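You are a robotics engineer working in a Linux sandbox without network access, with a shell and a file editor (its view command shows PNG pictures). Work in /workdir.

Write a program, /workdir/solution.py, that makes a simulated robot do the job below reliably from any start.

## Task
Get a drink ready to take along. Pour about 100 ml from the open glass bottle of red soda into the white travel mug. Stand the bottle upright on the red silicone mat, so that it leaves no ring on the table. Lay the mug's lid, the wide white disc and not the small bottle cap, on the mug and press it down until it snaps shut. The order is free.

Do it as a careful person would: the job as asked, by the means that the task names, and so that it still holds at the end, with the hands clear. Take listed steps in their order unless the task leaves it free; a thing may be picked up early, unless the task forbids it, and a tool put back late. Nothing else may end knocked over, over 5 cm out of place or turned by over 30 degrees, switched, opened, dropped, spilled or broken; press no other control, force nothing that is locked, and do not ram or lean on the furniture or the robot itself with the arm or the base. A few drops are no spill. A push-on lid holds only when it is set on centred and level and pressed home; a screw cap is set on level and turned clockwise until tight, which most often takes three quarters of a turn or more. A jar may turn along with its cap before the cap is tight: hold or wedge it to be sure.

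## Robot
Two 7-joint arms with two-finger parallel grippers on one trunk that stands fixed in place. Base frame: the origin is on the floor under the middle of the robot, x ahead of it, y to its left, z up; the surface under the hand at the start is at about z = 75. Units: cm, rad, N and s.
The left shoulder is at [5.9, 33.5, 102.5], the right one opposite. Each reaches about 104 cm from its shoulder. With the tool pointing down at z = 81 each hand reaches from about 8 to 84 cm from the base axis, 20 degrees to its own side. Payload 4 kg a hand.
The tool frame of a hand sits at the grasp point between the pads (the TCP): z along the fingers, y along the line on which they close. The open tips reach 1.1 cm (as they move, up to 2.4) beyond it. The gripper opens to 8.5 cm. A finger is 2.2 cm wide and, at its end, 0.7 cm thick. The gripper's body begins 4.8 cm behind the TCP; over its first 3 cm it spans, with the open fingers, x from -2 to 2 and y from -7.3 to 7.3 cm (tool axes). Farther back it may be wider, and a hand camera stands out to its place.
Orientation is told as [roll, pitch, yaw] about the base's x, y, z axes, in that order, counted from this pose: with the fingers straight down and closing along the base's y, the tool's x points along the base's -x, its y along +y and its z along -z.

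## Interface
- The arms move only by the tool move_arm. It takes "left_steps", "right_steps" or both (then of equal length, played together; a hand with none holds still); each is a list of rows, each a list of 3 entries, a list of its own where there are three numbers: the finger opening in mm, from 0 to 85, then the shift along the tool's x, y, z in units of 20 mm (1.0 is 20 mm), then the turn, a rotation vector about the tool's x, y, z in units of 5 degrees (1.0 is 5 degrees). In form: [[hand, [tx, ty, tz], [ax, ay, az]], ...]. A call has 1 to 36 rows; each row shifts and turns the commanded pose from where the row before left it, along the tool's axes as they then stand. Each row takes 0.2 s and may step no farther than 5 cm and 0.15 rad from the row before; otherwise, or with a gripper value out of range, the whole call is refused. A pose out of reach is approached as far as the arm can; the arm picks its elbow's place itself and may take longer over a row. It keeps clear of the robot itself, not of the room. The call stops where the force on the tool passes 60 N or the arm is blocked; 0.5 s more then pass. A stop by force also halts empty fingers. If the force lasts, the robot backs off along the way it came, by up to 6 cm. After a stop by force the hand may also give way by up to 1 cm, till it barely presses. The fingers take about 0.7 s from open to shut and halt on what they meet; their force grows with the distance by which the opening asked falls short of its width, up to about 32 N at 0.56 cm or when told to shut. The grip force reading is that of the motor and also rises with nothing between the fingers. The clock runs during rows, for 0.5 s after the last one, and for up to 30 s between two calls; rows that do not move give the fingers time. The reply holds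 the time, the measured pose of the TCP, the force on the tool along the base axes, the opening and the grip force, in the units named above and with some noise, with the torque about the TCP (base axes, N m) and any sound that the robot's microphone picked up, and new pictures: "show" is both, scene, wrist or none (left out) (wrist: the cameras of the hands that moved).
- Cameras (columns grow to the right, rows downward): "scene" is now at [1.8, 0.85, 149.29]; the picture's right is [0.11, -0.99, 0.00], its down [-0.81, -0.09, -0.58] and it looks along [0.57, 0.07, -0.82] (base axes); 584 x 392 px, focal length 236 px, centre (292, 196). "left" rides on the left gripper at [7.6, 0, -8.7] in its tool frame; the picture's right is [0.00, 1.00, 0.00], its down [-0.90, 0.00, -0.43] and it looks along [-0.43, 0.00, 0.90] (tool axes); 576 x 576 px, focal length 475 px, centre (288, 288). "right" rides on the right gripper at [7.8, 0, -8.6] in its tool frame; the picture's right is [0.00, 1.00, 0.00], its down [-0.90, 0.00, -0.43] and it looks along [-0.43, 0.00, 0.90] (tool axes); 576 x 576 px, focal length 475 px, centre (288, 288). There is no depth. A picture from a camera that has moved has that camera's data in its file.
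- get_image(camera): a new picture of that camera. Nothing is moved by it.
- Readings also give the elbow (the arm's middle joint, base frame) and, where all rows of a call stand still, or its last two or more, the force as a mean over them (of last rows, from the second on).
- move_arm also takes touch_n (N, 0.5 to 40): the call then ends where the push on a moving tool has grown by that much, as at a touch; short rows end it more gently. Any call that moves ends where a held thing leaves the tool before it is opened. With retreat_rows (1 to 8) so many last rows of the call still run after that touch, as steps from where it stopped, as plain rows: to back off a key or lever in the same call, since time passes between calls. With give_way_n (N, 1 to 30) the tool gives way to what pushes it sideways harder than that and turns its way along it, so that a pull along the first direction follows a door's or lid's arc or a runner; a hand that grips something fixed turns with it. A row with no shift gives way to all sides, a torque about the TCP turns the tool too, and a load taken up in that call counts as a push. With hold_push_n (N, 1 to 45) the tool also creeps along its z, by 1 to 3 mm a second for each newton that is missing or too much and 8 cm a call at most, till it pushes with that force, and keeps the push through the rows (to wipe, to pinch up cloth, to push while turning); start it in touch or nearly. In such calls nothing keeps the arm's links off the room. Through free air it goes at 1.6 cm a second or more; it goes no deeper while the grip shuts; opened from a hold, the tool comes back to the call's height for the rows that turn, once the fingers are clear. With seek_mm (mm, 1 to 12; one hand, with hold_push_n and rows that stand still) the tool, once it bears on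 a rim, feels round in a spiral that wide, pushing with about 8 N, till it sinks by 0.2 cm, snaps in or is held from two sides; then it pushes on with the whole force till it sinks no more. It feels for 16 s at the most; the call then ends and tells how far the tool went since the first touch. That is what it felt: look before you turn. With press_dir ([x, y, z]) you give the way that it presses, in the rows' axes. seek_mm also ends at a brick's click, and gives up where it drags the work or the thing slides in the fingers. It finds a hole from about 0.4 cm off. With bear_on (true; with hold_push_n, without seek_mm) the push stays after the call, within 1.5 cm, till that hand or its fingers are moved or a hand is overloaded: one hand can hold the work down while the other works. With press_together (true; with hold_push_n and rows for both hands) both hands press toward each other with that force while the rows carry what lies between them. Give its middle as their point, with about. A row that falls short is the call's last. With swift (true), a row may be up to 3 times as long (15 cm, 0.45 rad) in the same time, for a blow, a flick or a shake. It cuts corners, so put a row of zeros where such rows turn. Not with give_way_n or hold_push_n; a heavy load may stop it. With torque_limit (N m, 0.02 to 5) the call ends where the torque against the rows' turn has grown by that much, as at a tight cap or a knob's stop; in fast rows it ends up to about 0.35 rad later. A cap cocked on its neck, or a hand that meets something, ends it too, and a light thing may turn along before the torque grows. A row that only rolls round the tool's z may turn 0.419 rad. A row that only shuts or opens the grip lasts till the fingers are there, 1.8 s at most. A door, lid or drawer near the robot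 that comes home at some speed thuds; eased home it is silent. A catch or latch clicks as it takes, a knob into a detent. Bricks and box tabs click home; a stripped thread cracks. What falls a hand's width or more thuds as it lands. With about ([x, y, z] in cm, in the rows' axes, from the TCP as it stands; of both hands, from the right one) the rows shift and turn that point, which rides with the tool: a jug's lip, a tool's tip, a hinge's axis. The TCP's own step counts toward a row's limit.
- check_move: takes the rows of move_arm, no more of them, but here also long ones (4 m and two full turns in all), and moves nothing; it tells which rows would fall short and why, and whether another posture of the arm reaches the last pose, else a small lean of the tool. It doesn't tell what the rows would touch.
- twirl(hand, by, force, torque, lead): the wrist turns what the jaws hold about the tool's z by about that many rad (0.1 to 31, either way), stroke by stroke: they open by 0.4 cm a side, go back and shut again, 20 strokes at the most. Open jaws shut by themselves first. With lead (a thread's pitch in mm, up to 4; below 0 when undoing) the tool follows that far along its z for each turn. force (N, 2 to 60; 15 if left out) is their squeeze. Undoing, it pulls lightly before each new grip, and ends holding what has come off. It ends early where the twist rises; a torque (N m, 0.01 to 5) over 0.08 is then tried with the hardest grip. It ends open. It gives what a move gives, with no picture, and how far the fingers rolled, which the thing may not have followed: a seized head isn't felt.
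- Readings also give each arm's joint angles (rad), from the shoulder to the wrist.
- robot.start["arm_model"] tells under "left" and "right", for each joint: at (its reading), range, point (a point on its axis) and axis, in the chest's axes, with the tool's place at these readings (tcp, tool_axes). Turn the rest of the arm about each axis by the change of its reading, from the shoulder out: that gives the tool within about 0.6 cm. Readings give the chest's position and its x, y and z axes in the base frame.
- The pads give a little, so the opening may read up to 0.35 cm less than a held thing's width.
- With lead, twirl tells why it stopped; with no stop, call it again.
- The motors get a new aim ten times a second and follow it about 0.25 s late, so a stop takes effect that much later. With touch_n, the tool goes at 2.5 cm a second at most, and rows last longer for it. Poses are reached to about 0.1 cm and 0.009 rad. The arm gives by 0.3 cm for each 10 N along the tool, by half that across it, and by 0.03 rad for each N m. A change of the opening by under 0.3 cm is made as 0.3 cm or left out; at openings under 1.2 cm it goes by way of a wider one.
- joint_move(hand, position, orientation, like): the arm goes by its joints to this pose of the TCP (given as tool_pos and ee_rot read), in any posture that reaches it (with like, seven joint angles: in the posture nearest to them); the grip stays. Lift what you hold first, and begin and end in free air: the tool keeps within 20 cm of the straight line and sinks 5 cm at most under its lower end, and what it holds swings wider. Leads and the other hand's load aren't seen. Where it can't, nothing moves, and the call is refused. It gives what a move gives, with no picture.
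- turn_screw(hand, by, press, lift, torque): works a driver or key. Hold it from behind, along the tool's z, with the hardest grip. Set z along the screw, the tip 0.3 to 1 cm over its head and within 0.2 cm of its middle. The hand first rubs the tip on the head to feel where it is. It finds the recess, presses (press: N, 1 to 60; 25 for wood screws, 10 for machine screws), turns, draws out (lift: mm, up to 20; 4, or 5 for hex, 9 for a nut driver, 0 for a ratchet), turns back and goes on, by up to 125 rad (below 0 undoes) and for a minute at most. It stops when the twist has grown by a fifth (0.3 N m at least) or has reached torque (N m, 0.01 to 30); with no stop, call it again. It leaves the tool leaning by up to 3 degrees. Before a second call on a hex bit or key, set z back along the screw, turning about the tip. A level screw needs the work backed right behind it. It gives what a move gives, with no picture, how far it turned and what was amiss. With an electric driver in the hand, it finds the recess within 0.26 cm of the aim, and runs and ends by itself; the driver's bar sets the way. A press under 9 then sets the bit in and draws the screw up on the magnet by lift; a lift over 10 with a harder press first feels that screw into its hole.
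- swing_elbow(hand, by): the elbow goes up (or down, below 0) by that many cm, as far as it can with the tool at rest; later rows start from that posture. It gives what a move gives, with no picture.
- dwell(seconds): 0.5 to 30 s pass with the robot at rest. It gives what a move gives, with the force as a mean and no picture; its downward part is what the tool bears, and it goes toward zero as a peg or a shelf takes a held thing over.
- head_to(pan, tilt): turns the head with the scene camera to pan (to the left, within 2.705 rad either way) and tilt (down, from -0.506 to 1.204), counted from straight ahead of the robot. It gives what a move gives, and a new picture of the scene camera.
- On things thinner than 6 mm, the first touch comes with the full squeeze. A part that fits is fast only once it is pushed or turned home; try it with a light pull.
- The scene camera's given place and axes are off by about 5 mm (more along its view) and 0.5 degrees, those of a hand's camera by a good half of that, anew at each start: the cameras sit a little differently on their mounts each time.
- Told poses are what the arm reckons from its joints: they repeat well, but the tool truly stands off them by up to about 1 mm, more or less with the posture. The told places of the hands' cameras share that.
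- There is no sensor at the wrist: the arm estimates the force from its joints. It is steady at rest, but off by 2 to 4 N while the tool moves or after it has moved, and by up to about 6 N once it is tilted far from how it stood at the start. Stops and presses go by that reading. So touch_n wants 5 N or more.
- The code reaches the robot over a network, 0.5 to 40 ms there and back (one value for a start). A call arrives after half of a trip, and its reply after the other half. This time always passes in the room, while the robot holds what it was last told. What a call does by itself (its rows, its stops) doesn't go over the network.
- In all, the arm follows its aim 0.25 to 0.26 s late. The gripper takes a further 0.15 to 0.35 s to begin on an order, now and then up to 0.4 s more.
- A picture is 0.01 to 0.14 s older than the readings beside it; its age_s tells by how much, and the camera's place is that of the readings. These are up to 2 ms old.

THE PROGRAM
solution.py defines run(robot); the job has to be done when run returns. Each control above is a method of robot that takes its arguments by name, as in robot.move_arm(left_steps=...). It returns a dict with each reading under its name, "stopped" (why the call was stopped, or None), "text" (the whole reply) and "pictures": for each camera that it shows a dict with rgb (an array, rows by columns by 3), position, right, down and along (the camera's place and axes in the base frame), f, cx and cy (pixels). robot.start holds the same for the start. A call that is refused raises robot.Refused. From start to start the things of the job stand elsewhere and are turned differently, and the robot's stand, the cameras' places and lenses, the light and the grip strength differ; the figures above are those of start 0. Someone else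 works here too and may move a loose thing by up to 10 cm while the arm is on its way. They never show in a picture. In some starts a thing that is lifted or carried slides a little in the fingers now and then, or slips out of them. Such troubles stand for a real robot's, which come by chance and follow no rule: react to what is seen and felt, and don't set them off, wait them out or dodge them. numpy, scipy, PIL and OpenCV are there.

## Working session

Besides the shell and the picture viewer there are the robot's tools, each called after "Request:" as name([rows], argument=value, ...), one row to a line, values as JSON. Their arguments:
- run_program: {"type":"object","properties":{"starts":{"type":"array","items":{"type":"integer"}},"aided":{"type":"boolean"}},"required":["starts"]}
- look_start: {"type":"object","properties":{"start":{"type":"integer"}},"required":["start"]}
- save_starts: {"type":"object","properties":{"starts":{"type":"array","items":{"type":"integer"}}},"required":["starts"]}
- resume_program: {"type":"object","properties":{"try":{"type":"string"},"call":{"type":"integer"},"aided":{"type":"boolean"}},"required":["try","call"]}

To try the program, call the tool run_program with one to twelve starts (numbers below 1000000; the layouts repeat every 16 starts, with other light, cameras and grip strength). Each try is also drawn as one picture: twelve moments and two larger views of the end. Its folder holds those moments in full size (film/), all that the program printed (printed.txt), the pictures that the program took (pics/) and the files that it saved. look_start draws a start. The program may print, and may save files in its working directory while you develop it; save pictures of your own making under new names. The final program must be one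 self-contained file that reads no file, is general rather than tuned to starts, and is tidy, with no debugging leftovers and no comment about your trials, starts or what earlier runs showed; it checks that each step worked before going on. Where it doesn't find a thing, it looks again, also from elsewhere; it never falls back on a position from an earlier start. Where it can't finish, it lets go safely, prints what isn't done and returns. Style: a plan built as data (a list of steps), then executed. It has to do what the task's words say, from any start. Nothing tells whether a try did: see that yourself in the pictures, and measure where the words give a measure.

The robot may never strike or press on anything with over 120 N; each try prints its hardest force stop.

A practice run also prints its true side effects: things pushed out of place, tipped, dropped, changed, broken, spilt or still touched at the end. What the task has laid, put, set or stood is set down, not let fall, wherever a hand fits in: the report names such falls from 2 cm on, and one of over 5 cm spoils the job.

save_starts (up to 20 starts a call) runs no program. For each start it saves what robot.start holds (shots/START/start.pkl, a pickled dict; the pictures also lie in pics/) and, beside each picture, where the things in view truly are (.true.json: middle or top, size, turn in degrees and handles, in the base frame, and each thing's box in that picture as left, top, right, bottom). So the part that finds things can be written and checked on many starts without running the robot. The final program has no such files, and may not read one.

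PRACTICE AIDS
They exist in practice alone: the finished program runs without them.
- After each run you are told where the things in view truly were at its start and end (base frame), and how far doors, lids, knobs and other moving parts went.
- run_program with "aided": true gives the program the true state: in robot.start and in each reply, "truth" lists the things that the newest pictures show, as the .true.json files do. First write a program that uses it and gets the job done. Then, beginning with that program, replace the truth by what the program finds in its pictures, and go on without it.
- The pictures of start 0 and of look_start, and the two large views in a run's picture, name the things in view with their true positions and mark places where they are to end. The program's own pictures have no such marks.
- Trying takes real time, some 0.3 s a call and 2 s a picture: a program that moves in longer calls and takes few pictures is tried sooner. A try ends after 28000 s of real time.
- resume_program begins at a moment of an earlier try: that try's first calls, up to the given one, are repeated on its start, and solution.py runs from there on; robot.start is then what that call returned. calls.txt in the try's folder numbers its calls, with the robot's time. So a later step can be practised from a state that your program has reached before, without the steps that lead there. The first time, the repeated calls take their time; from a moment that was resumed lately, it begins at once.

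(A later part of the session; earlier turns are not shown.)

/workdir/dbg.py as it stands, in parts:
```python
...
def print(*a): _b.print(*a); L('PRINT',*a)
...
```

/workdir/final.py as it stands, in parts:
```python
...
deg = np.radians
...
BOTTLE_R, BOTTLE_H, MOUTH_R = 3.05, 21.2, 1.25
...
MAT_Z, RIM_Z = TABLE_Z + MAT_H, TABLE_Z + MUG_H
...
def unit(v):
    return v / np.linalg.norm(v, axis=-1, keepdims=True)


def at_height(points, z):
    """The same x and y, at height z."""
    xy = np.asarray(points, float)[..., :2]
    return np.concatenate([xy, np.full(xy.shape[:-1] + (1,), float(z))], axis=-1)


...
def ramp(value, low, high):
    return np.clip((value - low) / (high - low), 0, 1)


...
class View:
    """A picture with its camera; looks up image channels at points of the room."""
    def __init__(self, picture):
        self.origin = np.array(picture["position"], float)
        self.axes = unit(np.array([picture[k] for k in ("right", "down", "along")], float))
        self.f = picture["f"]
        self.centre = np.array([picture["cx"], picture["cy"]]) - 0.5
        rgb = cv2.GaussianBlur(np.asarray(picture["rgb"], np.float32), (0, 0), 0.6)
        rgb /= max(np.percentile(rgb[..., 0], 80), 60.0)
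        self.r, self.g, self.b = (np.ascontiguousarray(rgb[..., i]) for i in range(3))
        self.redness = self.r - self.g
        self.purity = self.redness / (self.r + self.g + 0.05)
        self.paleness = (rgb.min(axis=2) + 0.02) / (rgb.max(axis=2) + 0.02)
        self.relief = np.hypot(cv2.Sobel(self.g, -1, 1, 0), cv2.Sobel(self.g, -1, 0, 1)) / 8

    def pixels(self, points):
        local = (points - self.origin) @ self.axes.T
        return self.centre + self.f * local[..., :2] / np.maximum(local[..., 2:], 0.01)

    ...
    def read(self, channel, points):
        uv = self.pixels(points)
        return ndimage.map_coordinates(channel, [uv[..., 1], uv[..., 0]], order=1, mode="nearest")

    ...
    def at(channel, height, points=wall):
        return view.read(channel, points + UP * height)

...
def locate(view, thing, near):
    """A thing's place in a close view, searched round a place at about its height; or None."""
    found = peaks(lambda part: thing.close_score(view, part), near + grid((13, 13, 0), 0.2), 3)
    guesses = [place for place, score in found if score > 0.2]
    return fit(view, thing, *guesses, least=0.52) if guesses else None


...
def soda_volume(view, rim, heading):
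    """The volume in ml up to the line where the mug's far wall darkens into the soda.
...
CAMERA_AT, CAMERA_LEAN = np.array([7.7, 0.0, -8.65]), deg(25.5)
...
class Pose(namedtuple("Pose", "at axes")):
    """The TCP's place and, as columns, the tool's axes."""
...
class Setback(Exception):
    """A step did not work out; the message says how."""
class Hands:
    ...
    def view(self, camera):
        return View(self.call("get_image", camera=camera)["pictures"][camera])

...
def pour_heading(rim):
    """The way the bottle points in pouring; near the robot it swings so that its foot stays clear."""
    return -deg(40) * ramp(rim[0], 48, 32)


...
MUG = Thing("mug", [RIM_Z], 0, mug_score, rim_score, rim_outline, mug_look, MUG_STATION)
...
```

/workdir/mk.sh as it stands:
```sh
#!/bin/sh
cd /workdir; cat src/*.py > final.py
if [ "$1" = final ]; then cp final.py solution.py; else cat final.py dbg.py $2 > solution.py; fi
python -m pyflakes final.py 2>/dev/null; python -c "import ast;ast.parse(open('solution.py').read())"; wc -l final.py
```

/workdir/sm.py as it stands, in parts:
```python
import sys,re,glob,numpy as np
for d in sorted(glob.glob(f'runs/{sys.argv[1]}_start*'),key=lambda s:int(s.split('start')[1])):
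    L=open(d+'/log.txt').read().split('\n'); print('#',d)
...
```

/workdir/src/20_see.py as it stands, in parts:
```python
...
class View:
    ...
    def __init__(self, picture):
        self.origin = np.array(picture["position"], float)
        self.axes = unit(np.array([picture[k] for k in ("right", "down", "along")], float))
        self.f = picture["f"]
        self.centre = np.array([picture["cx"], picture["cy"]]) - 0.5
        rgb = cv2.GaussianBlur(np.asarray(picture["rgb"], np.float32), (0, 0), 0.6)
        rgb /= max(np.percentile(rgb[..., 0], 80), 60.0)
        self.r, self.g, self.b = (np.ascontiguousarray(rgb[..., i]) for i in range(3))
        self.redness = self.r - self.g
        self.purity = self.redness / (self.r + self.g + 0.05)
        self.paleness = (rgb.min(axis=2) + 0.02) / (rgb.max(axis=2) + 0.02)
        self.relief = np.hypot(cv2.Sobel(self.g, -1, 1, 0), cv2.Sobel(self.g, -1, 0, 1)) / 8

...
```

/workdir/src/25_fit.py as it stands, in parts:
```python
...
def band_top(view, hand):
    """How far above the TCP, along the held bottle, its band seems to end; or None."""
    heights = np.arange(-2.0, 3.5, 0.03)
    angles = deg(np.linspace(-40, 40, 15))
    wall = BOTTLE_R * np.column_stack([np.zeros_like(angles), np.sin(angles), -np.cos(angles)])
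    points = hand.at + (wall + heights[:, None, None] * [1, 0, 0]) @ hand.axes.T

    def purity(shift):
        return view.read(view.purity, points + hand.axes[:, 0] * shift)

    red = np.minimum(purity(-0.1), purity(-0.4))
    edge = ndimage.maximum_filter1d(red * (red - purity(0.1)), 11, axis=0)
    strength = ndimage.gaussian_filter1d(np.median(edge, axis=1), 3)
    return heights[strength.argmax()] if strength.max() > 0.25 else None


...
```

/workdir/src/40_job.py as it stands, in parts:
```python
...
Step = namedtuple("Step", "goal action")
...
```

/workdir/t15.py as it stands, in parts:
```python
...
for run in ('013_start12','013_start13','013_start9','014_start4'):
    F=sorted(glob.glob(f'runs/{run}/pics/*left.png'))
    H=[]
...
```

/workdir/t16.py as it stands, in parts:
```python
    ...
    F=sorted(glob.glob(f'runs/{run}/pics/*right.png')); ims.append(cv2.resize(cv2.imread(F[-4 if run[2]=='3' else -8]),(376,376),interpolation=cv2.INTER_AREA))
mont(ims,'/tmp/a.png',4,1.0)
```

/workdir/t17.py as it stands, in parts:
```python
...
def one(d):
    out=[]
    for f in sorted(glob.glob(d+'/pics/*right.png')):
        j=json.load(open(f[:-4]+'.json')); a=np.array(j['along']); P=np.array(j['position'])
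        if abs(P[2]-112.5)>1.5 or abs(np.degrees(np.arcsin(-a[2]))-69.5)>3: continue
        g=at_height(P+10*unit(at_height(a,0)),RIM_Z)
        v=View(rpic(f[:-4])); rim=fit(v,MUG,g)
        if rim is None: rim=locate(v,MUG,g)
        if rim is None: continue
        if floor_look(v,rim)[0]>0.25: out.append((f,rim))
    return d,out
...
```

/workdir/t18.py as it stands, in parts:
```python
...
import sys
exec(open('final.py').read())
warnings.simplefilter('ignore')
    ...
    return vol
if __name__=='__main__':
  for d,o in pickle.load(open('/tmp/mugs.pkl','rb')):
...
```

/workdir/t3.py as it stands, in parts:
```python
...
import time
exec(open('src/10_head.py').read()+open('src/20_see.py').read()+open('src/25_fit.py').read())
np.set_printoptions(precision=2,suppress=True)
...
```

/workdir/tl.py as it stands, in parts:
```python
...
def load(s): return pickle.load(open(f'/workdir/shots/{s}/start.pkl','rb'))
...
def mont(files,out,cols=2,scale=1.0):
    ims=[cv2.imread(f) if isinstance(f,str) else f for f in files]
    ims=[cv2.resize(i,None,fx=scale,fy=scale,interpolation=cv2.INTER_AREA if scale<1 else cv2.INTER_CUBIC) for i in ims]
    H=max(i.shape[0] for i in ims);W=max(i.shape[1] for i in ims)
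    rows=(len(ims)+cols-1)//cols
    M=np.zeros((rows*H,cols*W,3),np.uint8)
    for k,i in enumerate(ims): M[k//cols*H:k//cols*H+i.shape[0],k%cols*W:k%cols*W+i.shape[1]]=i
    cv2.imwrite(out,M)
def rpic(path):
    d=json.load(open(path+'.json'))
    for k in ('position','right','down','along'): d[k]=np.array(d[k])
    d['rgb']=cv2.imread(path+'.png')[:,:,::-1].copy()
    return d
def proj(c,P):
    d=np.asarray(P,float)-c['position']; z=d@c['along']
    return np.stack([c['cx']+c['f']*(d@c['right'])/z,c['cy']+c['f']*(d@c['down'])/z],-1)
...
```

```bash
cd /workdir && cat > t19.py <<'E'
from tl import *
import sys
exec(open('final.py').read())
def hand_of(p):
    r,d,a=p['right'],p['down'],p['along']
    s,c=np.sin(CAMERA_LEAN),np.cos(CAMERA_LEAN)
    z=-s*d+c*a; x=-c*d-s*a
    ax=np.column_stack([x,np.cross(z,x),z])
    return Pose(p['position']-ax@np.array([7.6,0,-8.7]),ax)
def profile(view,hand):
    heights = np.arange(-2.0, 3.5, 0.03)
    angles = deg(np.linspace(-40, 40, 15))
    wall = BOTTLE_R * np.column_stack([np.zeros_like(angles), np.sin(angles), -np.cos(angles)])
    points = hand.at + (wall + heights[:, None, None] * [1, 0, 0]) @ hand.axes.T
    def purity(shift): return view.read(view.purity, points + hand.axes[:, 0] * shift)
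    red = np.minimum(purity(-0.1), purity(-0.4))
    edge = ndimage.maximum_filter1d(red * (red - purity(0.1)), 11, axis=0)
    strength = ndimage.gaussian_filter1d(np.median(edge, axis=1), 3)
    return heights[strength.argmax()],strength.max(),points
if __name__=='__main__':
    ims=[]
    for run in sys.argv[1:]:
        for f in sorted(glob.glob(f'runs/{run}/pics/*left.png'))[1:]:
            p=rpic(f[:-4]); v=View(p); h=hand_of(p); b,s,pts=profile(v,h)
            if h.at[2]>96 and s<0.33:
                im=p['rgb'][...,::-1].copy()
                for q in v.pixels(pts[[0,67,133,-1]].reshape(-1,3)): cv2.circle(im,tuple(int(x) for x in q),2,(0,255,0),-1)
                im=im[250:,100:476].copy(); cv2.putText(im,f'{run[-3:]} {f[-12:-9]} h{b:.2f} s{s:.2f}',(2,16),0,0.6,(255,255,255),2); ims.append(im)
    mont(ims[:12],'/tmp/a.png',4)
E
python t19.py 017_start103 017_start104 015_start103
```

```text
(no output)
```

View /tmp/a.png

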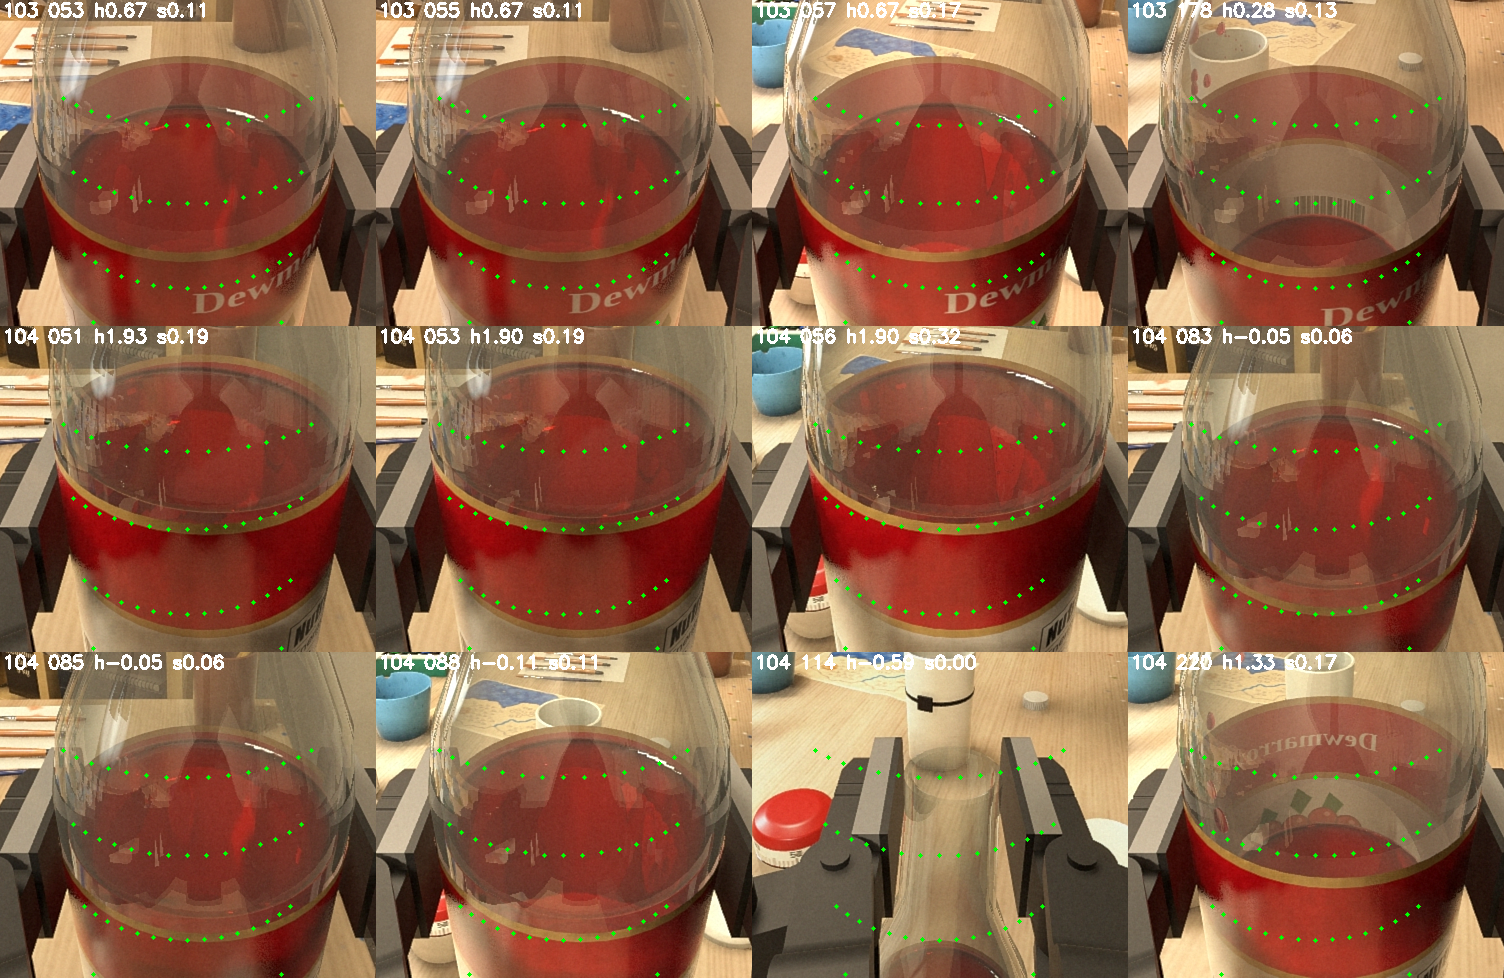

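```bash
cd /workdir && cat > t20.py <<'E'
from t19 import *
from multiprocessing import Pool
def profile2(view,hand):
    heights = np.arange(-2.0, 3.5, 0.03)
    angles = deg(np.linspace(-40, 40, 15))
    wall = BOTTLE_R * np.column_stack([np.zeros_like(angles), np.sin(angles), -np.cos(angles)])
    points = hand.at + (wall + heights[:, None, None] * [1, 0, 0]) @ hand.axes.T
    def at(ch,shift): return view.read(ch, points + hand.axes[:, 0] * shift)
    gold=(view.g-view.b)/(view.r+view.g+0.05)
    line=at(gold,0.1)-np.maximum(at(gold,-0.12),at(gold,0.35))
    red=ramp(np.minimum(at(view.purity,-0.12),at(view.purity,-0.4)),0.18,0.3)
    edge = ndimage.maximum_filter1d(red * line, 11, axis=0)
    strength = ndimage.gaussian_filter1d(np.median(edge, axis=1), 3)
    k=strength.argmax()
    return heights[k],strength[k],strength[np.abs(heights-heights[k])>0.6].max()
def one(run):
    o=[]
    for f in sorted(glob.glob(run+'/pics/*left.png'))[1:]:
        p=rpic(f[:-4]); h=hand_of(p)
        if abs(h.at[2]-88.9)<0.4 and h.axes[2,0]>0.99: continue
        v=View(p); b,s,_=profile(v,h); o.append((f,b,s,*profile2(v,h)))
    return o
if __name__=='__main__':
    with Pool(2) as P: R=P.map(one,sorted(glob.glob('runs/01[1-9]_*')))
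    pickle.dump(R,open('/tmp/band.pkl','wb'))
    for o in R:
        if not o: continue
        A=np.array([x[1:] for x in o]); d=A[:,2]-A[:,0]
        print(o[0][0].split('/')[1],len(o),'old min %.2f'%A[:,1].min(),'new min %.3f med %.3f'%(A[:,3].min(),np.median(A[:,3])),'second max %.3f'%A[:,4].max(),'diff %.2f..%.2f'%(d.min(),d.max()),[(x[0][-12:-9],round(x[3],2),round(x[4],3)) for x in o if x[4]<0.05 or abs(x[3]-x[1])>0.3])
E
python t20.py | sed 's/np.float[0-9]*//g'
```

```text
011_start0 13 old min 0.51 new min 0.121 med 0.126 second max 0.026 diff 0.03..0.06 []
011_start15 12 old min 0.42 new min 0.139 med 0.147 second max 0.030 diff 0.00..0.06 []
011_start4 14 old min 0.49 new min 0.113 med 0.124 second max 0.009 diff 0.00..0.09 []
012_start10 13 old min 0.48 new min 0.125 med 0.141 second max 0.026 diff 0.00..0.06 []
012_start15 14 old min 0.46 new min 0.101 med 0.122 second max 0.027 diff -0.03..0.06 []
012_start2 13 old min 0.51 new min 0.115 med 0.138 second max 0.013 diff 0.03..0.06 []
012_start3 13 old min 0.50 new min 0.122 med 0.131 second max 0.017 diff 0.00..0.09 []
012_start5 13 old min 0.43 new min 0.115 med 0.122 second max 0.007 diff -0.06..0.06 []
012_start6 13 old min 0.53 new min 0.128 med 0.138 second max 0.014 diff 0.00..0.06 []
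013_start11 14 old min 0.46 new min 0.111 med 0.118 second max 0.006 diff -0.03..0.06 []
013_start12 14 old min 0.44 new min 0.115 med 0.120 second max 0.020 diff -0.06..0.03 []
013_start13 13 old min 0.50 new min 0.129 med 0.144 second max 0.021 diff 0.00..0.09 []
013_start14 15 old min 0.26 new min 0.109 med 0.125 second max 0.013 diff -0.03..0.09 []
013_start7 17 old min 0.00 new min 0.000 med 0.144 second max 0.030 diff -2.04..0.06 [('049', (-2.0), (0.0))]
013_start8 15 old min 0.47 new min 0.111 med 0.131 second max 0.022 diff 0.00..0.12 []
013_start9 16 old min 0.49 new min 0.119 med 0.125 second max 0.009 diff 0.00..0.03 []
014_start1 36 old min 0.01 new min 0.002 med 0.126 second max 0.005 diff -0.39..0.12 [('025', (2.92), (0.002)), ('061', (1.87), (0.004)), ('158', (0.16), (0.003))]
014_start4 37 old min 0.01 new min 0.002 med 0.116 second max 0.008 diff -0.78..0.06 [('025', (2.32), (0.002))]
015_start100 16 old min 0.52 new min 0.116 med 0.122 second max 0.004 diff 0.03..0.03 []
015_start101 21 old min 0.01 new min 0.004 med 0.117 second max 0.009 diff -1.11..0.06 [('052', (0.46), (0.004)), ('055', (0.34), (0.004))]
015_start102 15 old min 0.54 new min 0.130 med 0.146 second max 0.008 diff 0.00..0.03 []
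015_start103 18 old min 0.08 new min 0.092 med 0.118 second max 0.012 diff 0.00..0.03 []
015_start104 6 old min 0.00 new min 0.000 med 0.000 second max 0.008 diff -2.46..0.06 [('038', (-2.0), (0.0)), ('062', (-2.0), (0.0)), ('068', (-2.0), (0.0)), ('074', (-2.0), (0.0))]
015_start105 16 old min 0.49 new min 0.108 med 0.113 second max 0.007 diff 0.03..0.06 []
015_start106 14 old min 0.48 new min 0.120 med 0.134 second max 0.011 diff 0.00..0.03 []
015_start107 15 old min 0.50 new min 0.122 med 0.128 second max 0.005 diff 0.00..0.06 []
016_start103 17 old min 0.47 new min 0.111 med 0.119 second max 0.017 diff 0.03..0.06 []
016_start104 14 old min 0.18 new min 0.115 med 0.121 second max 0.013 diff 0.00..0.12 []
017_start101 18 old min 0.50 new min 0.110 med 0.118 second max 0.007 diff 0.00..0.06 []
017_start103 23 old min 0.11 new min 0.112 med 0.117 second max 0.012 diff 0.00..0.06 []
017_start104 29 old min 0.00 new min 0.000 med 0.117 second max 0.011 diff -1.41..0.06 [('114', (-2.0), (0.0))]
017_start6 18 old min 0.00 new min 0.000 med 0.140 second max 0.016 diff -1.38..0.06 [('037', (-2.0), (0.0))]
017_start7 17 old min 0.48 new min 0.119 med 0.134 second max 0.030 diff 0.00..0.06 []
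```

```bash
cd /workdir && python - <<'E'
def edit(p,pairs):
    s=open(p).read()
    for a,b in pairs:
        assert s.count(a)==1,(a,s.count(a))
        s=s.replace(a,b)
    open(p,'w').write(s)
edit('src/20_see.py',[('''        self.paleness =''','''        self.yellowness = (self.g - self.b) / (self.r + self.g + 0.05)
        self.paleness =''')])
edit('src/25_fit.py',[('''    """How far above the TCP, along the held bottle, its band seems to end; or None."""''',
'''    """How far above the TCP, along the held bottle, its band seems to end in a gold line; or None."""'''),
('''    def purity(shift):
        return view.read(view.purity, points + hand.axes[:, 0] * shift)

    red = np.minimum(purity(-0.1), purity(-0.4))
    edge = ndimage.maximum_filter1d(red * (red - purity(0.1)), 11, axis=0)
''','''    def at(channel, shift):
        return view.read(channel, points + hand.axes[:, 0] * shift)

    red = ramp(np.minimum(at(view.purity, -0.12), at(view.purity, -0.4)), 0.18, 0.3)
    gold = at(view.yellowness, 0.1) - np.maximum(at(view.yellowness, -0.12), at(view.yellowness, 0.35))
    edge = ndimage.maximum_filter1d(red * gold, 11, axis=0)
'''),('strength.max() > 0.25 else None','strength.max() > 0.055 else None')])
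E
cat > f2.py <<'E'

# ---- fault injection
_c=Counter()
_sv=settled_volume
def settled_volume(job):
    v=_sv(job)
    if _c['pour']==2 and v>20 and not _c['cv']: return 100.0      # first real pour ends early
    return v
def _inj(s):
    n=s.action.__name__
    def act(job):
        _c[n]+=1
        if n=='check_volume': _c['cv']+=1
        s.action(job)
        if n=='take_body' and _c[n]==1:
            _c['pour']+=1
            def bad(job): raise Setback('injected')
            job.put_down=bad; raise Setback('injected')
    act.__name__=n
    return Step(s.goal,act)
PLAN=[_inj(s) for s in PLAN]
E
./mk.sh dbg f2.py
```

```text
1038 final.py
```

Request:
run_program(starts=[104,2], aided=true)

```text
start 104: the program ran to its end; ended at 526 s after 252 calls; force stops 0; side effects: none; picture: runs/018_start104/film.png
truly, at the start (base frame, cm): cranberry soda bottle middle [72.4, -13.1, 85.6], turned -1.0 degrees; white travel mug middle [54.0, -20.3, 81.3], turned -133.0 degrees; silicone iron rest middle [45.0, 15.0, 75.2], turned 180.0 degrees; bottle cap middle [45.0, -35.0, 75.6], turned 180.0 degrees; mug lid middle [37.0, -10.0, 75.5], turned 180.0 degrees
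truly, at the end (base frame, cm): cranberry soda bottle middle [45.1, 13.8, 86.0], turned 30.0 degrees; white travel mug middle [54.1, -20.3, 81.3], turned -133.0 degrees; silicone iron rest middle [45.0, 15.0, 75.2], turned 180.0 degrees; mug lid middle [54.1, -20.3, 88.1], turned 158.0 degrees; stoneware jar middle [40.0, 75.0, 80.2], turned 180.0 degrees; lake practice board middle [65.5, 55.0, 75.3], turned -90.0 degrees; forest practice board middle [65.5, 35.0, 75.3], turned -90.0 degrees; bottle cap middle [45.0, -35.0, 75.6], turned 180.0 degrees; used round brush middle [36.0, -65.1, 84.1], turned -180.0 degrees
truly, parts that move: dial turns from 0 (shut) to 355 (open) degrees: 0 at the start, 0 to 0 on the way, 0 at the end
Setback in take_neck: the right hand was stopped in row 6 (right hand): the held thing left the tool; the commanded pose is now the measured one.
Setback in take_body: injected.
Setback in letting go: injected.
Setback in letting go: injected.
The mug holds 68 ml.
Setback in check_volume: there is too little in the mug.
The mug holds 99 ml.
The drink is ready.

start 2: the program ran to its end; ended at 517 s after 244 calls; force stops 0; side effects: none; picture: runs/018_start2/film.png
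truly, at the start (base frame, cm): cranberry soda bottle middle [64.1, -26.6, 85.6], turned -168.0 degrees; white travel mug middle [48.3, -25.0, 81.3], turned -32.0 degrees; silicone iron rest middle [45.0, 15.0, 75.2], turned 180.0 degrees; bottle cap middle [45.0, -35.0, 75.6], turned -180.0 degrees; mug lid middle [37.0, -10.0, 75.5], turned 180.0 degrees; dial middle [60.0, -2.0, 79.8], turned to 0.0 degrees (shut 0.0, open 355.0); used round brush middle [36.0, -65.1, 84.1], turned -180.0 degrees; kitchen timer middle [60.0, -2.0, 76.7], turned -90.0 degrees; bottle cap middle [77.3, -1.4, 94.5], turned 170.0 degrees
truly, at the end (base frame, cm): cranberry soda bottle middle [43.9, 15.5, 86.0], turned -122.0 degrees; white travel mug middle [48.4, -24.9, 81.3], turned -32.0 degrees; silicone iron rest middle [45.0, 15.0, 75.2], turned 180.0 degrees; mug lid middle [48.4, -25.0, 88.1], turned 154.0 degrees; stoneware jar middle [40.0, 75.0, 80.2], turned -180.0 degrees; lake practice board middle [65.5, 55.0, 75.3], turned -90.0 degrees; forest practice board middle [65.5, 35.0, 75.3], turned -90.0 degrees; used round brush middle [36.0, -65.1, 84.1], turned -180.0 degrees; bottle cap middle [45.0, -35.0, 75.6], turned -180.0 degrees
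truly, parts that move: dial turns from 0 (shut) to 355 (open) degrees: 0 at the start, 0 to 0 on the way, 0 at the end
Setback in take_body: injected.
Setback in letting go: injected.
Setback in letting go: injected.
The mug holds 30 ml.
Setback in check_volume: there is too little in the mug.
The mug holds 105 ml.
The drink is ready.
```

```bash
cd /workdir && ./mk.sh final && md5sum solution.py
```

```text
1038 final.py
415ef7172e9850900eebce692ff4bef1  solution.py
```

Request:
run_program(starts=[108,109,110,111,112,113,114,115,117,119,120,118])

```text
start 108: the program ran to its end; ended at 276 s after 145 calls; force stops 0; side effects: none; picture: runs/019_start108/film.png
truly, at the start (base frame, cm): cranberry soda bottle middle [70.0, -25.5, 85.6], turned -91.0 degrees; white travel mug middle [44.2, -1.0, 81.3], turned -8.0 degrees; silicone iron rest middle [45.0, 15.0, 75.2], turned 180.0 degrees; used round brush middle [36.0, -65.1, 84.1], turned -180.0 degrees; used flat brush middle [35.5, -66.0, 84.6], turned 180.0 degrees; used filbert brush middle [36.2, -67.0, 83.6], turned 180.0 degrees; brown brush pot middle [38.0, -66.0, 80.2], turned 180.0 degrees; bottle cap middle [45.0, -35.0, 75.6], turned 180.0 degrees
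truly, at the end (base frame, cm): cranberry soda bottle middle [45.5, 13.9, 86.0], turned -47.0 degrees; white travel mug middle [44.2, -1.0, 81.3], turned -8.0 degrees; silicone iron rest middle [45.0, 15.0, 75.2], turned 180.0 degrees; stoneware jar middle [40.0, 75.0, 80.2], turned 180.0 degrees; lake practice board middle [65.5, 55.0, 75.3], turned -90.0 degrees; forest practice board middle [65.5, 35.0, 75.3], turned -90.0 degrees; used round brush middle [36.0, -65.1, 84.1], turned -180.0 degrees; bottle cap middle [45.0, -35.0, 75.6], turned 180.0 degrees
truly, parts that move: dial turns from 0 (shut) to 355 (open) degrees: 0 at the start, 0 to 0 on the way, 0 at the end
The mug holds 99 ml.
The drink is ready.

start 109: the program ran to its end; ended at 296 s after 149 calls; force stops 0; side effects: none; picture: runs/019_start109/film.png
truly, at the start (base frame, cm): cranberry soda bottle middle [76.7, -3.5, 85.6], turned 9.0 degrees; white travel mug middle [59.9, -7.5, 81.3], turned -157.0 degrees; silicone iron rest middle [55.0, 30.0, 75.2], turned 180.0 degrees; bottle cap middle [55.0, -20.0, 75.6], turned 180.0 degrees; mug lid middle [47.0, 5.0, 75.5], turned 180.0 degrees; dial middle [70.0, 13.0, 79.8], turned to 0.0 degrees (shut 0.0, open 355.0); used round brush middle [46.0, -50.1, 84.1], turned -180.0 degrees
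truly, at the end (base frame, cm): cranberry soda bottle middle [55.5, 28.9, 86.0], turned 38.0 degrees; white travel mug middle [60.0, -7.5, 81.3], turned -157.0 degrees; silicone iron rest middle [55.0, 30.0, 75.2], turned 180.0 degrees; used round brush middle [46.0, -50.1, 84.1], turned -180.0 degrees; used flat brush middle [45.5, -51.0, 84.6], turned 180.0 degrees; used filbert brush middle [46.2, -52.0, 83.6], turned 180.0 degrees; brown brush pot middle [48.0, -51.0, 80.2], turned 180.0 degrees
truly, parts that move: dial turns from 0 (shut) to 355 (open) degrees: 0 at the start, 0 to 0 on the way, 0 at the end
The mug holds 97 ml.
The drink is ready.

start 110: the program ran to its end; ended at 311 s after 156 calls; force stops 0; side effects: none; picture: runs/019_start110/film.png
truly, at the start (base frame, cm): cranberry soda bottle middle [73.1, -13.9, 85.6], turned -155.0 degrees; white travel mug middle [56.2, -15.2, 81.3], turned 102.0 degrees; silicone iron rest middle [55.0, 20.0, 75.2], turned 180.0 degrees; bottle cap middle [55.0, -30.0, 75.6], turned -180.0 degrees; mug lid middle [47.0, -5.0, 75.5], turned 180.0 degrees
truly, at the end (base frame, cm): cranberry soda bottle middle [54.5, 20.6, 86.0], turned -122.0 degrees; white travel mug middle [56.3, -15.2, 81.3], turned 102.0 degrees; silicone iron rest middle [55.0, 20.0, 75.2], turned 180.0 degrees; used round brush middle [46.0, -60.1, 84.1], turned -180.0 degrees; mug lid middle [56.3, -15.2, 88.0], turned 165.0 degrees
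truly, parts that move: dial turns from 0 (shut) to 355 (open) degrees: 0 at the start, 0 to 0 on the way, 0 at the end
The mug holds 108 ml.
The drink is ready.

start 111: the program ran to its end; ended at 305 s after 151 calls; force stops 0; side effects: none; picture: runs/019_start111/film.png
truly, at the start (base frame, cm): cranberry soda bottle middle [92.3, -12.3, 85.6], turned 168.0 degrees; white travel mug middle [73.0, -15.1, 81.3], turned -42.0 degrees; silicone iron rest middle [55.0, 25.0, 75.2], turned 180.0 degrees; bottle cap middle [55.0, -25.0, 75.6], turned -180.0 degrees; mug lid middle [47.0, 0.0, 75.5], turned 180.0 degrees; dial middle [70.0, 8.0, 79.8], turned to 0.0 degrees (shut 0.0, open 355.0); kitchen timer middle [70.0, 8.0, 76.7], turned -90.0 degrees; used round brush middle [46.0, -55.1, 84.1], turned -180.0 degrees
truly, at the end (base frame, cm): cranberry soda bottle middle [49.2, 24.0, 86.0], turned -152.0 degrees; white travel mug middle [73.1, -15.1, 81.3], turned -42.0 degrees; silicone iron rest middle [55.0, 25.0, 75.2], turned 180.0 degrees; used round brush middle [46.0, -55.1, 84.1], turned -180.0 degrees; used flat brush middle [45.5, -56.0, 84.6], turned -180.0 degrees; used filbert brush middle [46.2, -56.9, 83.6], turned 180.0 degrees; brown brush pot middle [48.0, -56.0, 80.2], turned 180.0 degrees
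truly, parts that move: dial turns from 0 (shut) to 355 (open) degrees: 0 at the start, 0 to 0 on the way, 0 at the end
The mug holds 102 ml.
The drink is ready.

start 112: the program ran to its end; ended at 289 s after 147 calls; force stops 0; side effects: none; picture: runs/019_start112/film.png
truly, at the start (base frame, cm): cranberry soda bottle middle [92.3, -12.3, 85.6], turned 168.0 degrees; white travel mug middle [56.2, 13.7, 81.3], turned -76.0 degrees; silicone iron rest middle [55.0, 25.0, 75.2], turned 180.0 degrees; mug lid middle [47.0, 0.0, 75.5], turned 180.0 degrees; bottle cap middle [55.0, -25.0, 75.6], turned 180.0 degrees
truly, at the end (base frame, cm): cranberry soda bottle middle [49.6, 26.0, 86.0], turned -151.0 degrees; white travel mug middle [56.2, 13.7, 81.3], turned -76.0 degrees; silicone iron rest middle [55.0, 25.0, 75.2], turned 180.0 degrees; used round brush middle [46.0, -55.1, 84.1], turned -180.0 degrees; used flat brush middle [45.5, -56.0, 84.6], turned 180.0 degrees; used filbert brush middle [46.2, -57.0, 83.6], turned 180.0 degrees; mug lid middle [56.2, 13.7, 88.0], turned -176.0 degrees; brown brush pot middle [48.0, -56.0, 80.2], turned 180.0 degrees
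truly, parts that move: dial turns from 0 (shut) to 355 (open) degrees: 0 at the start, 0 to 0 on the way, 0 at the end
The mug holds 101 ml.
The drink is ready.

start 113: the program ran to its end; ended at 294 s after 147 calls; force stops 0; side effects: none; picture: runs/019_start113/film.png
truly, at the start (base frame, cm): cranberry soda bottle middle [70.5, 4.9, 85.6], turned 74.0 degrees; white travel mug middle [54.0, -7.2, 81.3], turned -165.0 degrees; silicone iron rest middle [50.0, 30.0, 75.2], turned 180.0 degrees; bottle cap middle [50.0, -20.0, 75.6], turned 180.0 degrees; mug lid middle [42.0, 5.0, 75.5], turned 180.0 degrees; dial middle [65.0, 13.0, 79.8], turned to 0.0 degrees (shut 0.0, open 355.0); kitchen timer middle [65.0, 13.0, 76.7], turned -90.0 degrees; used round brush middle [41.0, -50.1, 84.1], turned -180.0 degrees; bottle cap middle [82.3, 13.6, 94.5], turned 170.0 degrees
truly, at the end (base frame, cm): cranberry soda bottle middle [49.7, 29.6, 86.0], turned 99.0 degrees; white travel mug middle [54.1, -7.2, 81.3], turned -165.0 degrees; silicone iron rest middle [50.0, 30.0, 75.2], turned 180.0 degrees; used round brush middle [41.0, -50.1, 84.1], turned -180.0 degrees; used flat brush middle [40.5, -51.0, 84.6], turned 180.0 degrees; used filbert brush middle [41.2, -52.0, 83.6], turned 180.0 degrees; brown brush pot middle [43.0, -51.0, 80.2], turned 180.0 degrees; forest practice board middle [70.5, 50.0, 75.3], turned -90.0 degrees
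truly, parts that move: dial turns from 0 (shut) to 355 (open) degrees: 0 at the start, 0 to 0 on the way, 0 at the end
The mug holds 101 ml.
The drink is ready.

start 114: the program ran to its end; ended at 301 s after 157 calls; force stops 0; side effects: none; picture: runs/019_start114/film.png
truly, at the start (base frame, cm): cranberry soda bottle middle [64.1, -26.6, 85.6], turned -168.0 degrees; white travel mug middle [48.3, -25.0, 81.3], turned -32.0 degrees; silicone iron rest middle [45.0, 15.0, 75.2], turned 180.0 degrees; bottle cap middle [77.3, -1.4, 94.5], turned 170.0 degrees; dial middle [60.0, -2.0, 79.8], turned to 0.0 degrees (shut 0.0, open 355.0); bottle cap middle [45.0, -35.0, 75.6], turned 180.0 degrees
truly, at the end (base frame, cm): cranberry soda bottle middle [44.0, 15.0, 86.0], turned -120.0 degrees; white travel mug middle [48.3, -25.0, 81.3], turned -32.0 degrees; silicone iron rest middle [45.0, 15.0, 75.2], turned 180.0 degrees; mug lid middle [48.4, -25.0, 88.1], turned 151.0 degrees; stoneware jar middle [40.0, 75.0, 80.2], turned 180.0 degrees; lake practice board middle [65.5, 55.0, 75.3], turned -90.0 degrees; forest practice board middle [65.5, 35.0, 75.3], turned -90.0 degrees; used round brush middle [36.0, -65.1, 84.1], turned -180.0 degrees; bottle cap middle [45.0, -35.0, 75.6], turned 180.0 degrees
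truly, parts that move: dial turns from 0 (shut) to 355 (open) degrees: 0 at the start, 0 to 0 on the way, 0 at the end
The mug holds 103 ml.
The drink is ready.

start 115: the program ran to its end; ended at 287 s after 143 calls; force stops 0; side effects: none; picture: runs/019_start115/film.png
truly, at the start (base frame, cm): cranberry soda bottle middle [55.5, -6.4, 85.6], turned -169.0 degrees; white travel mug middle [41.4, -3.1, 81.3], turned -104.0 degrees; silicone iron rest middle [40.0, 30.0, 75.2], turned 180.0 degrees; bottle cap middle [40.0, -20.0, 75.6], turned 180.0 degrees; dial middle [55.0, 13.0, 79.8], turned to 0.0 degrees (shut 0.0, open 355.0); mug lid middle [32.0, 5.0, 75.5], turned 180.0 degrees; bottle cap middle [72.3, 13.6, 94.5], turned 170.0 degrees; kitchen timer middle [55.0, 13.0, 76.7], turned -90.0 degrees
truly, at the end (base frame, cm): cranberry soda bottle middle [39.9, 30.6, 86.0], turned -136.0 degrees; white travel mug middle [41.4, -3.1, 81.3], turned -104.0 degrees; silicone iron rest middle [40.0, 30.0, 75.2], turned 180.0 degrees; used round brush middle [31.0, -50.1, 84.1], turned -180.0 degrees; used flat brush middle [30.5, -51.0, 84.6], turned 180.0 degrees; used filbert brush middle [31.2, -52.0, 83.6], turned 180.0 degrees; forest practice board middle [60.5, 50.0, 75.3], turned -90.0 degrees; brown brush pot middle [33.0, -51.0, 80.2], turned 180.0 degrees; spare palette middle [60.5, 28.5, 75.8], turned 180.0 degrees; bottle cap middle [40.0, -20.0, 75.6], turned 180.0 degrees; lake practice board middle [60.5, 70.0, 75.3], turned -90.0 degrees
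truly, parts that move: dial turns from 0 (shut) to 355 (open) degrees: 0 at the start, 0 to 0 on the way, 0 at the end
The mug holds 97 ml.
The drink is ready.

start 117: the program ran to its end; ended at 283 s after 141 calls; force stops 0; side effects: none; picture: runs/019_start117/film.png
truly, at the start (base frame, cm): cranberry soda bottle middle [75.5, -10.9, 85.6], turned -131.0 degrees; white travel mug middle [53.8, -13.0, 81.3], turned 101.0 degrees; silicone iron rest middle [50.0, 15.0, 75.2], turned 180.0 degrees; mug lid middle [42.0, -10.0, 75.5], turned 180.0 degrees; bottle cap middle [50.0, -35.0, 75.6], turned 180.0 degrees
truly, at the end (base frame, cm): cranberry soda bottle middle [49.5, 14.6, 86.0], turned -90.0 degrees; white travel mug middle [53.9, -13.0, 81.3], turned 101.0 degrees; silicone iron rest middle [50.0, 15.0, 75.2], turned 180.0 degrees; stoneware jar middle [45.0, 75.0, 80.2], turned 180.0 degrees; used round brush middle [41.0, -65.1, 84.1], turned -180.0 degrees; mug lid middle [53.9, -13.0, 88.0], turned 170.0 degrees; bottle cap middle [50.0, -35.0, 75.6], turned 180.0 degrees; lake practice board middle [70.5, 55.0, 75.3], turned -90.0 degrees; forest practice board middle [70.5, 35.0, 75.3], turned -90.0 degrees
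truly, parts that move: dial turns from 0 (shut) to 355 (open) degrees: 0 at the start, 0 to 0 on the way, 0 at the end
The mug holds 102 ml.
The drink is ready.

start 119: the program ran to its end; ended at 282 s after 139 calls; force stops 0; side effects: none; picture: runs/019_start119/film.png
truly, at the start (base frame, cm): cranberry soda bottle middle [67.5, -22.9, 85.6], turned -157.0 degrees; white travel mug middle [59.8, -11.3, 81.3], turned -24.0 degrees; silicone iron rest middle [45.0, 15.0, 75.2], turned 180.0 degrees; mug lid middle [37.0, -10.0, 75.5], turned 180.0 degrees; bottle cap middle [45.0, -35.0, 75.6], turned 180.0 degrees; dial middle [60.0, -2.0, 79.8], turned to 0.0 degrees (shut 0.0, open 355.0); kitchen timer middle [60.0, -2.0, 76.7], turned -90.0 degrees; bottle cap middle [77.3, -1.4, 94.5], turned 170.0 degrees
truly, at the end (base frame, cm): cranberry soda bottle middle [44.7, 14.8, 86.0], turned -118.0 degrees; white travel mug middle [59.9, -11.3, 81.3], turned -24.0 degrees; silicone iron rest middle [45.0, 15.0, 75.2], turned 180.0 degrees; stoneware jar middle [40.0, 75.0, 80.2], turned 180.0 degrees; lake practice board middle [65.5, 55.0, 75.3], turned -90.0 degrees; forest practice board middle [65.5, 35.0, 75.3], turned -90.0 degrees; used round brush middle [36.0, -65.1, 84.1], turned -180.0 degrees; bottle cap middle [45.0, -35.0, 75.6], turned 180.0 degrees
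truly, parts that move: dial turns from 0 (shut) to 355 (open) degrees: 0 at the start, 0 to 0 on the way, 0 at the end
The mug holds 97 ml.
The drink is ready.

start 120: the program ran to its end; ended at 298 s after 149 calls; force stops 0; side effects: none; picture: runs/019_start120/film.png
truly, at the start (base frame, cm): cranberry soda bottle middle [72.4, -13.1, 85.6], turned -1.0 degrees; white travel mug middle [54.0, -20.3, 81.3], turned -133.0 degrees; silicone iron rest middle [45.0, 15.0, 75.2], turned 180.0 degrees; bottle cap middle [45.0, -35.0, 75.6], turned 180.0 degrees; bottle cap middle [77.3, -1.4, 94.5], turned 170.0 degrees; dial middle [60.0, -2.0, 79.8], turned to 0.0 degrees (shut 0.0, open 355.0); kitchen timer middle [60.0, -2.0, 76.7], turned -90.0 degrees; used round brush middle [36.0, -65.1, 84.1], turned -180.0 degrees; mug lid middle [37.0, -10.0, 75.5], turned 180.0 degrees
truly, at the end (base frame, cm): cranberry soda bottle middle [44.8, 15.9, 86.0], turned 30.0 degrees; white travel mug middle [54.0, -20.3, 81.3], turned -133.0 degrees; silicone iron rest middle [45.0, 15.0, 75.2], turned 180.0 degrees; mug lid middle [54.0, -20.3, 88.1], turned 158.0 degrees; stoneware jar middle [40.0, 75.0, 80.2], turned 180.0 degrees; lake practice board middle [65.5, 55.0, 75.3], turned -90.0 degrees; forest practice board middle [65.5, 35.0, 75.3], turned -90.0 degrees; used round brush middle [36.0, -65.1, 84.1], turned -180.0 degrees; bottle cap middle [45.0, -35.0, 75.6], turned 180.0 degrees
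truly, parts that move: dial turns from 0 (shut) to 355 (open) degrees: 0 at the start, 0 to 0 on the way, 0 at the end
The mug holds 98 ml.
The drink is ready.

start 118: the program ran to its end; ended at 301 s after 154 calls; force stops 0; side effects: none; picture: runs/019_start118/film.png
truly, at the start (base frame, cm): cranberry soda bottle middle [70.7, -9.9, 85.6], turned -135.0 degrees; white travel mug middle [42.7, 5.0, 81.3], turned 108.0 degrees; silicone iron rest middle [45.0, 20.0, 75.2], turned 180.0 degrees; used round brush middle [36.0, -60.1, 84.1], turned -180.0 degrees; used flat brush middle [35.5, -61.0, 84.6], turned 180.0 degrees; used filbert brush middle [36.2, -62.0, 83.6], turned 180.0 degrees; brown brush pot middle [38.0, -61.0, 80.2], turned 180.0 degrees; dial middle [60.0, 3.0, 79.8], turned to 0.0 degrees (shut 0.0, open 355.0)
truly, at the end (base frame, cm): cranberry soda bottle middle [45.5, 20.0, 86.0], turned -90.0 degrees; white travel mug middle [42.7, 5.1, 81.3], turned 108.0 degrees; silicone iron rest middle [45.0, 20.0, 75.2], turned 180.0 degrees; used round brush middle [36.0, -60.1, 84.1], turned -180.0 degrees; used flat brush middle [35.5, -61.0, 84.6], turned 180.0 degrees; forest practice board middle [65.5, 40.0, 75.3], turned -90.0 degrees; used filbert brush middle [36.2, -62.0, 83.6], turned 180.0 degrees; bottle cap middle [45.0, -30.0, 75.6], turned 180.0 degrees; lake practice board middle [65.5, 60.0, 75.3], turned -90.0 degrees; brown brush pot middle [38.0, -61.0, 80.2], turned 180.0 degrees; stoneware jar middle [40.0, 80.0, 80.2], turned 180.0 degrees
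truly, parts that move: dial turns from 0 (shut) to 355 (open) degrees: 0 at the start, 0 to 0 on the way, 0 at the end
Setback in take_neck: the right hand was stopped in row 6 (right hand): the held thing left the tool; the commanded pose is now the measured one.
The mug holds 102 ml.
The drink is ready.
```

```bash
cd /workdir && ls runs/019_start108 runs/019_start108/film && cat > t21.py <<'E'
from tl import *
import sys
exec(open('final.py').read())
warnings.simplefilter('ignore')
ims=[]
for d in sorted(glob.glob(f'runs/{sys.argv[1]}_start*'),key=lambda s:int(s.split('start')[1])):
    F=sorted(glob.glob(d+'/pics/*right.png')); clear=None
    for f in F[::-1]:
        j=json.load(open(f[:-4]+'.json')); a=np.array(j['along']); P=np.array(j['position'])
        if abs(P[2]-112.5)>1.5 or abs(np.degrees(np.arcsin(-a[2]))-69.5)>3: continue
        p=rpic(f[:-4]); v=View(p); rim=locate(v,MUG,at_height(P+10*unit(at_height(a,0)),RIM_Z))
        if rim is not None: clear=p;break
    u=v.pixels(rim).astype(int); a=clear['rgb'][u[1]-90:u[1]+120,u[0]-85:u[0]+85,::-1].copy()
    cv2.putText(a,d.split('start')[1]+' %.0f ml'%soda_volume(v,rim,pour_heading(rim)),(2,16),0,0.55,(0,0,0),2)
    last=sorted(glob.glob(d+'/film/*scene*'))[-1] if glob.glob(d+'/film/*scene*') else sorted(glob.glob(d+'/film/*.*g'))[-1]
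    s=cv2.imread(last); j=json.load(open(sorted(glob.glob(d+'/pics/*scene.json'))[-1]))
    for k in ('position','right','down','along'): j[k]=np.array(j[k])
    c=proj(j,rim+[0,13,-5]).astype(int)
    b=cv2.resize(s[c[1]-45:c[1]+45,c[0]-75:c[0]+75],(350,210),interpolation=cv2.INTER_CUBIC)
    ims.append(np.hstack([a,b]))
mont(ims,'/tmp/a.png',3)
E
python t21.py 019
```

```text
runs/019_start108:
calls.txt
film
film.png
pics
printed.txt
solution.py

runs/019_start108/film:
00_0s.png
01_19s.png
02_41s.png
03_64s.png
04_84s.png
05_105s.png
06_118s.png
07_142s.png
08_170s.png
09_208s.png
10_239s.png
11_276s.png
```

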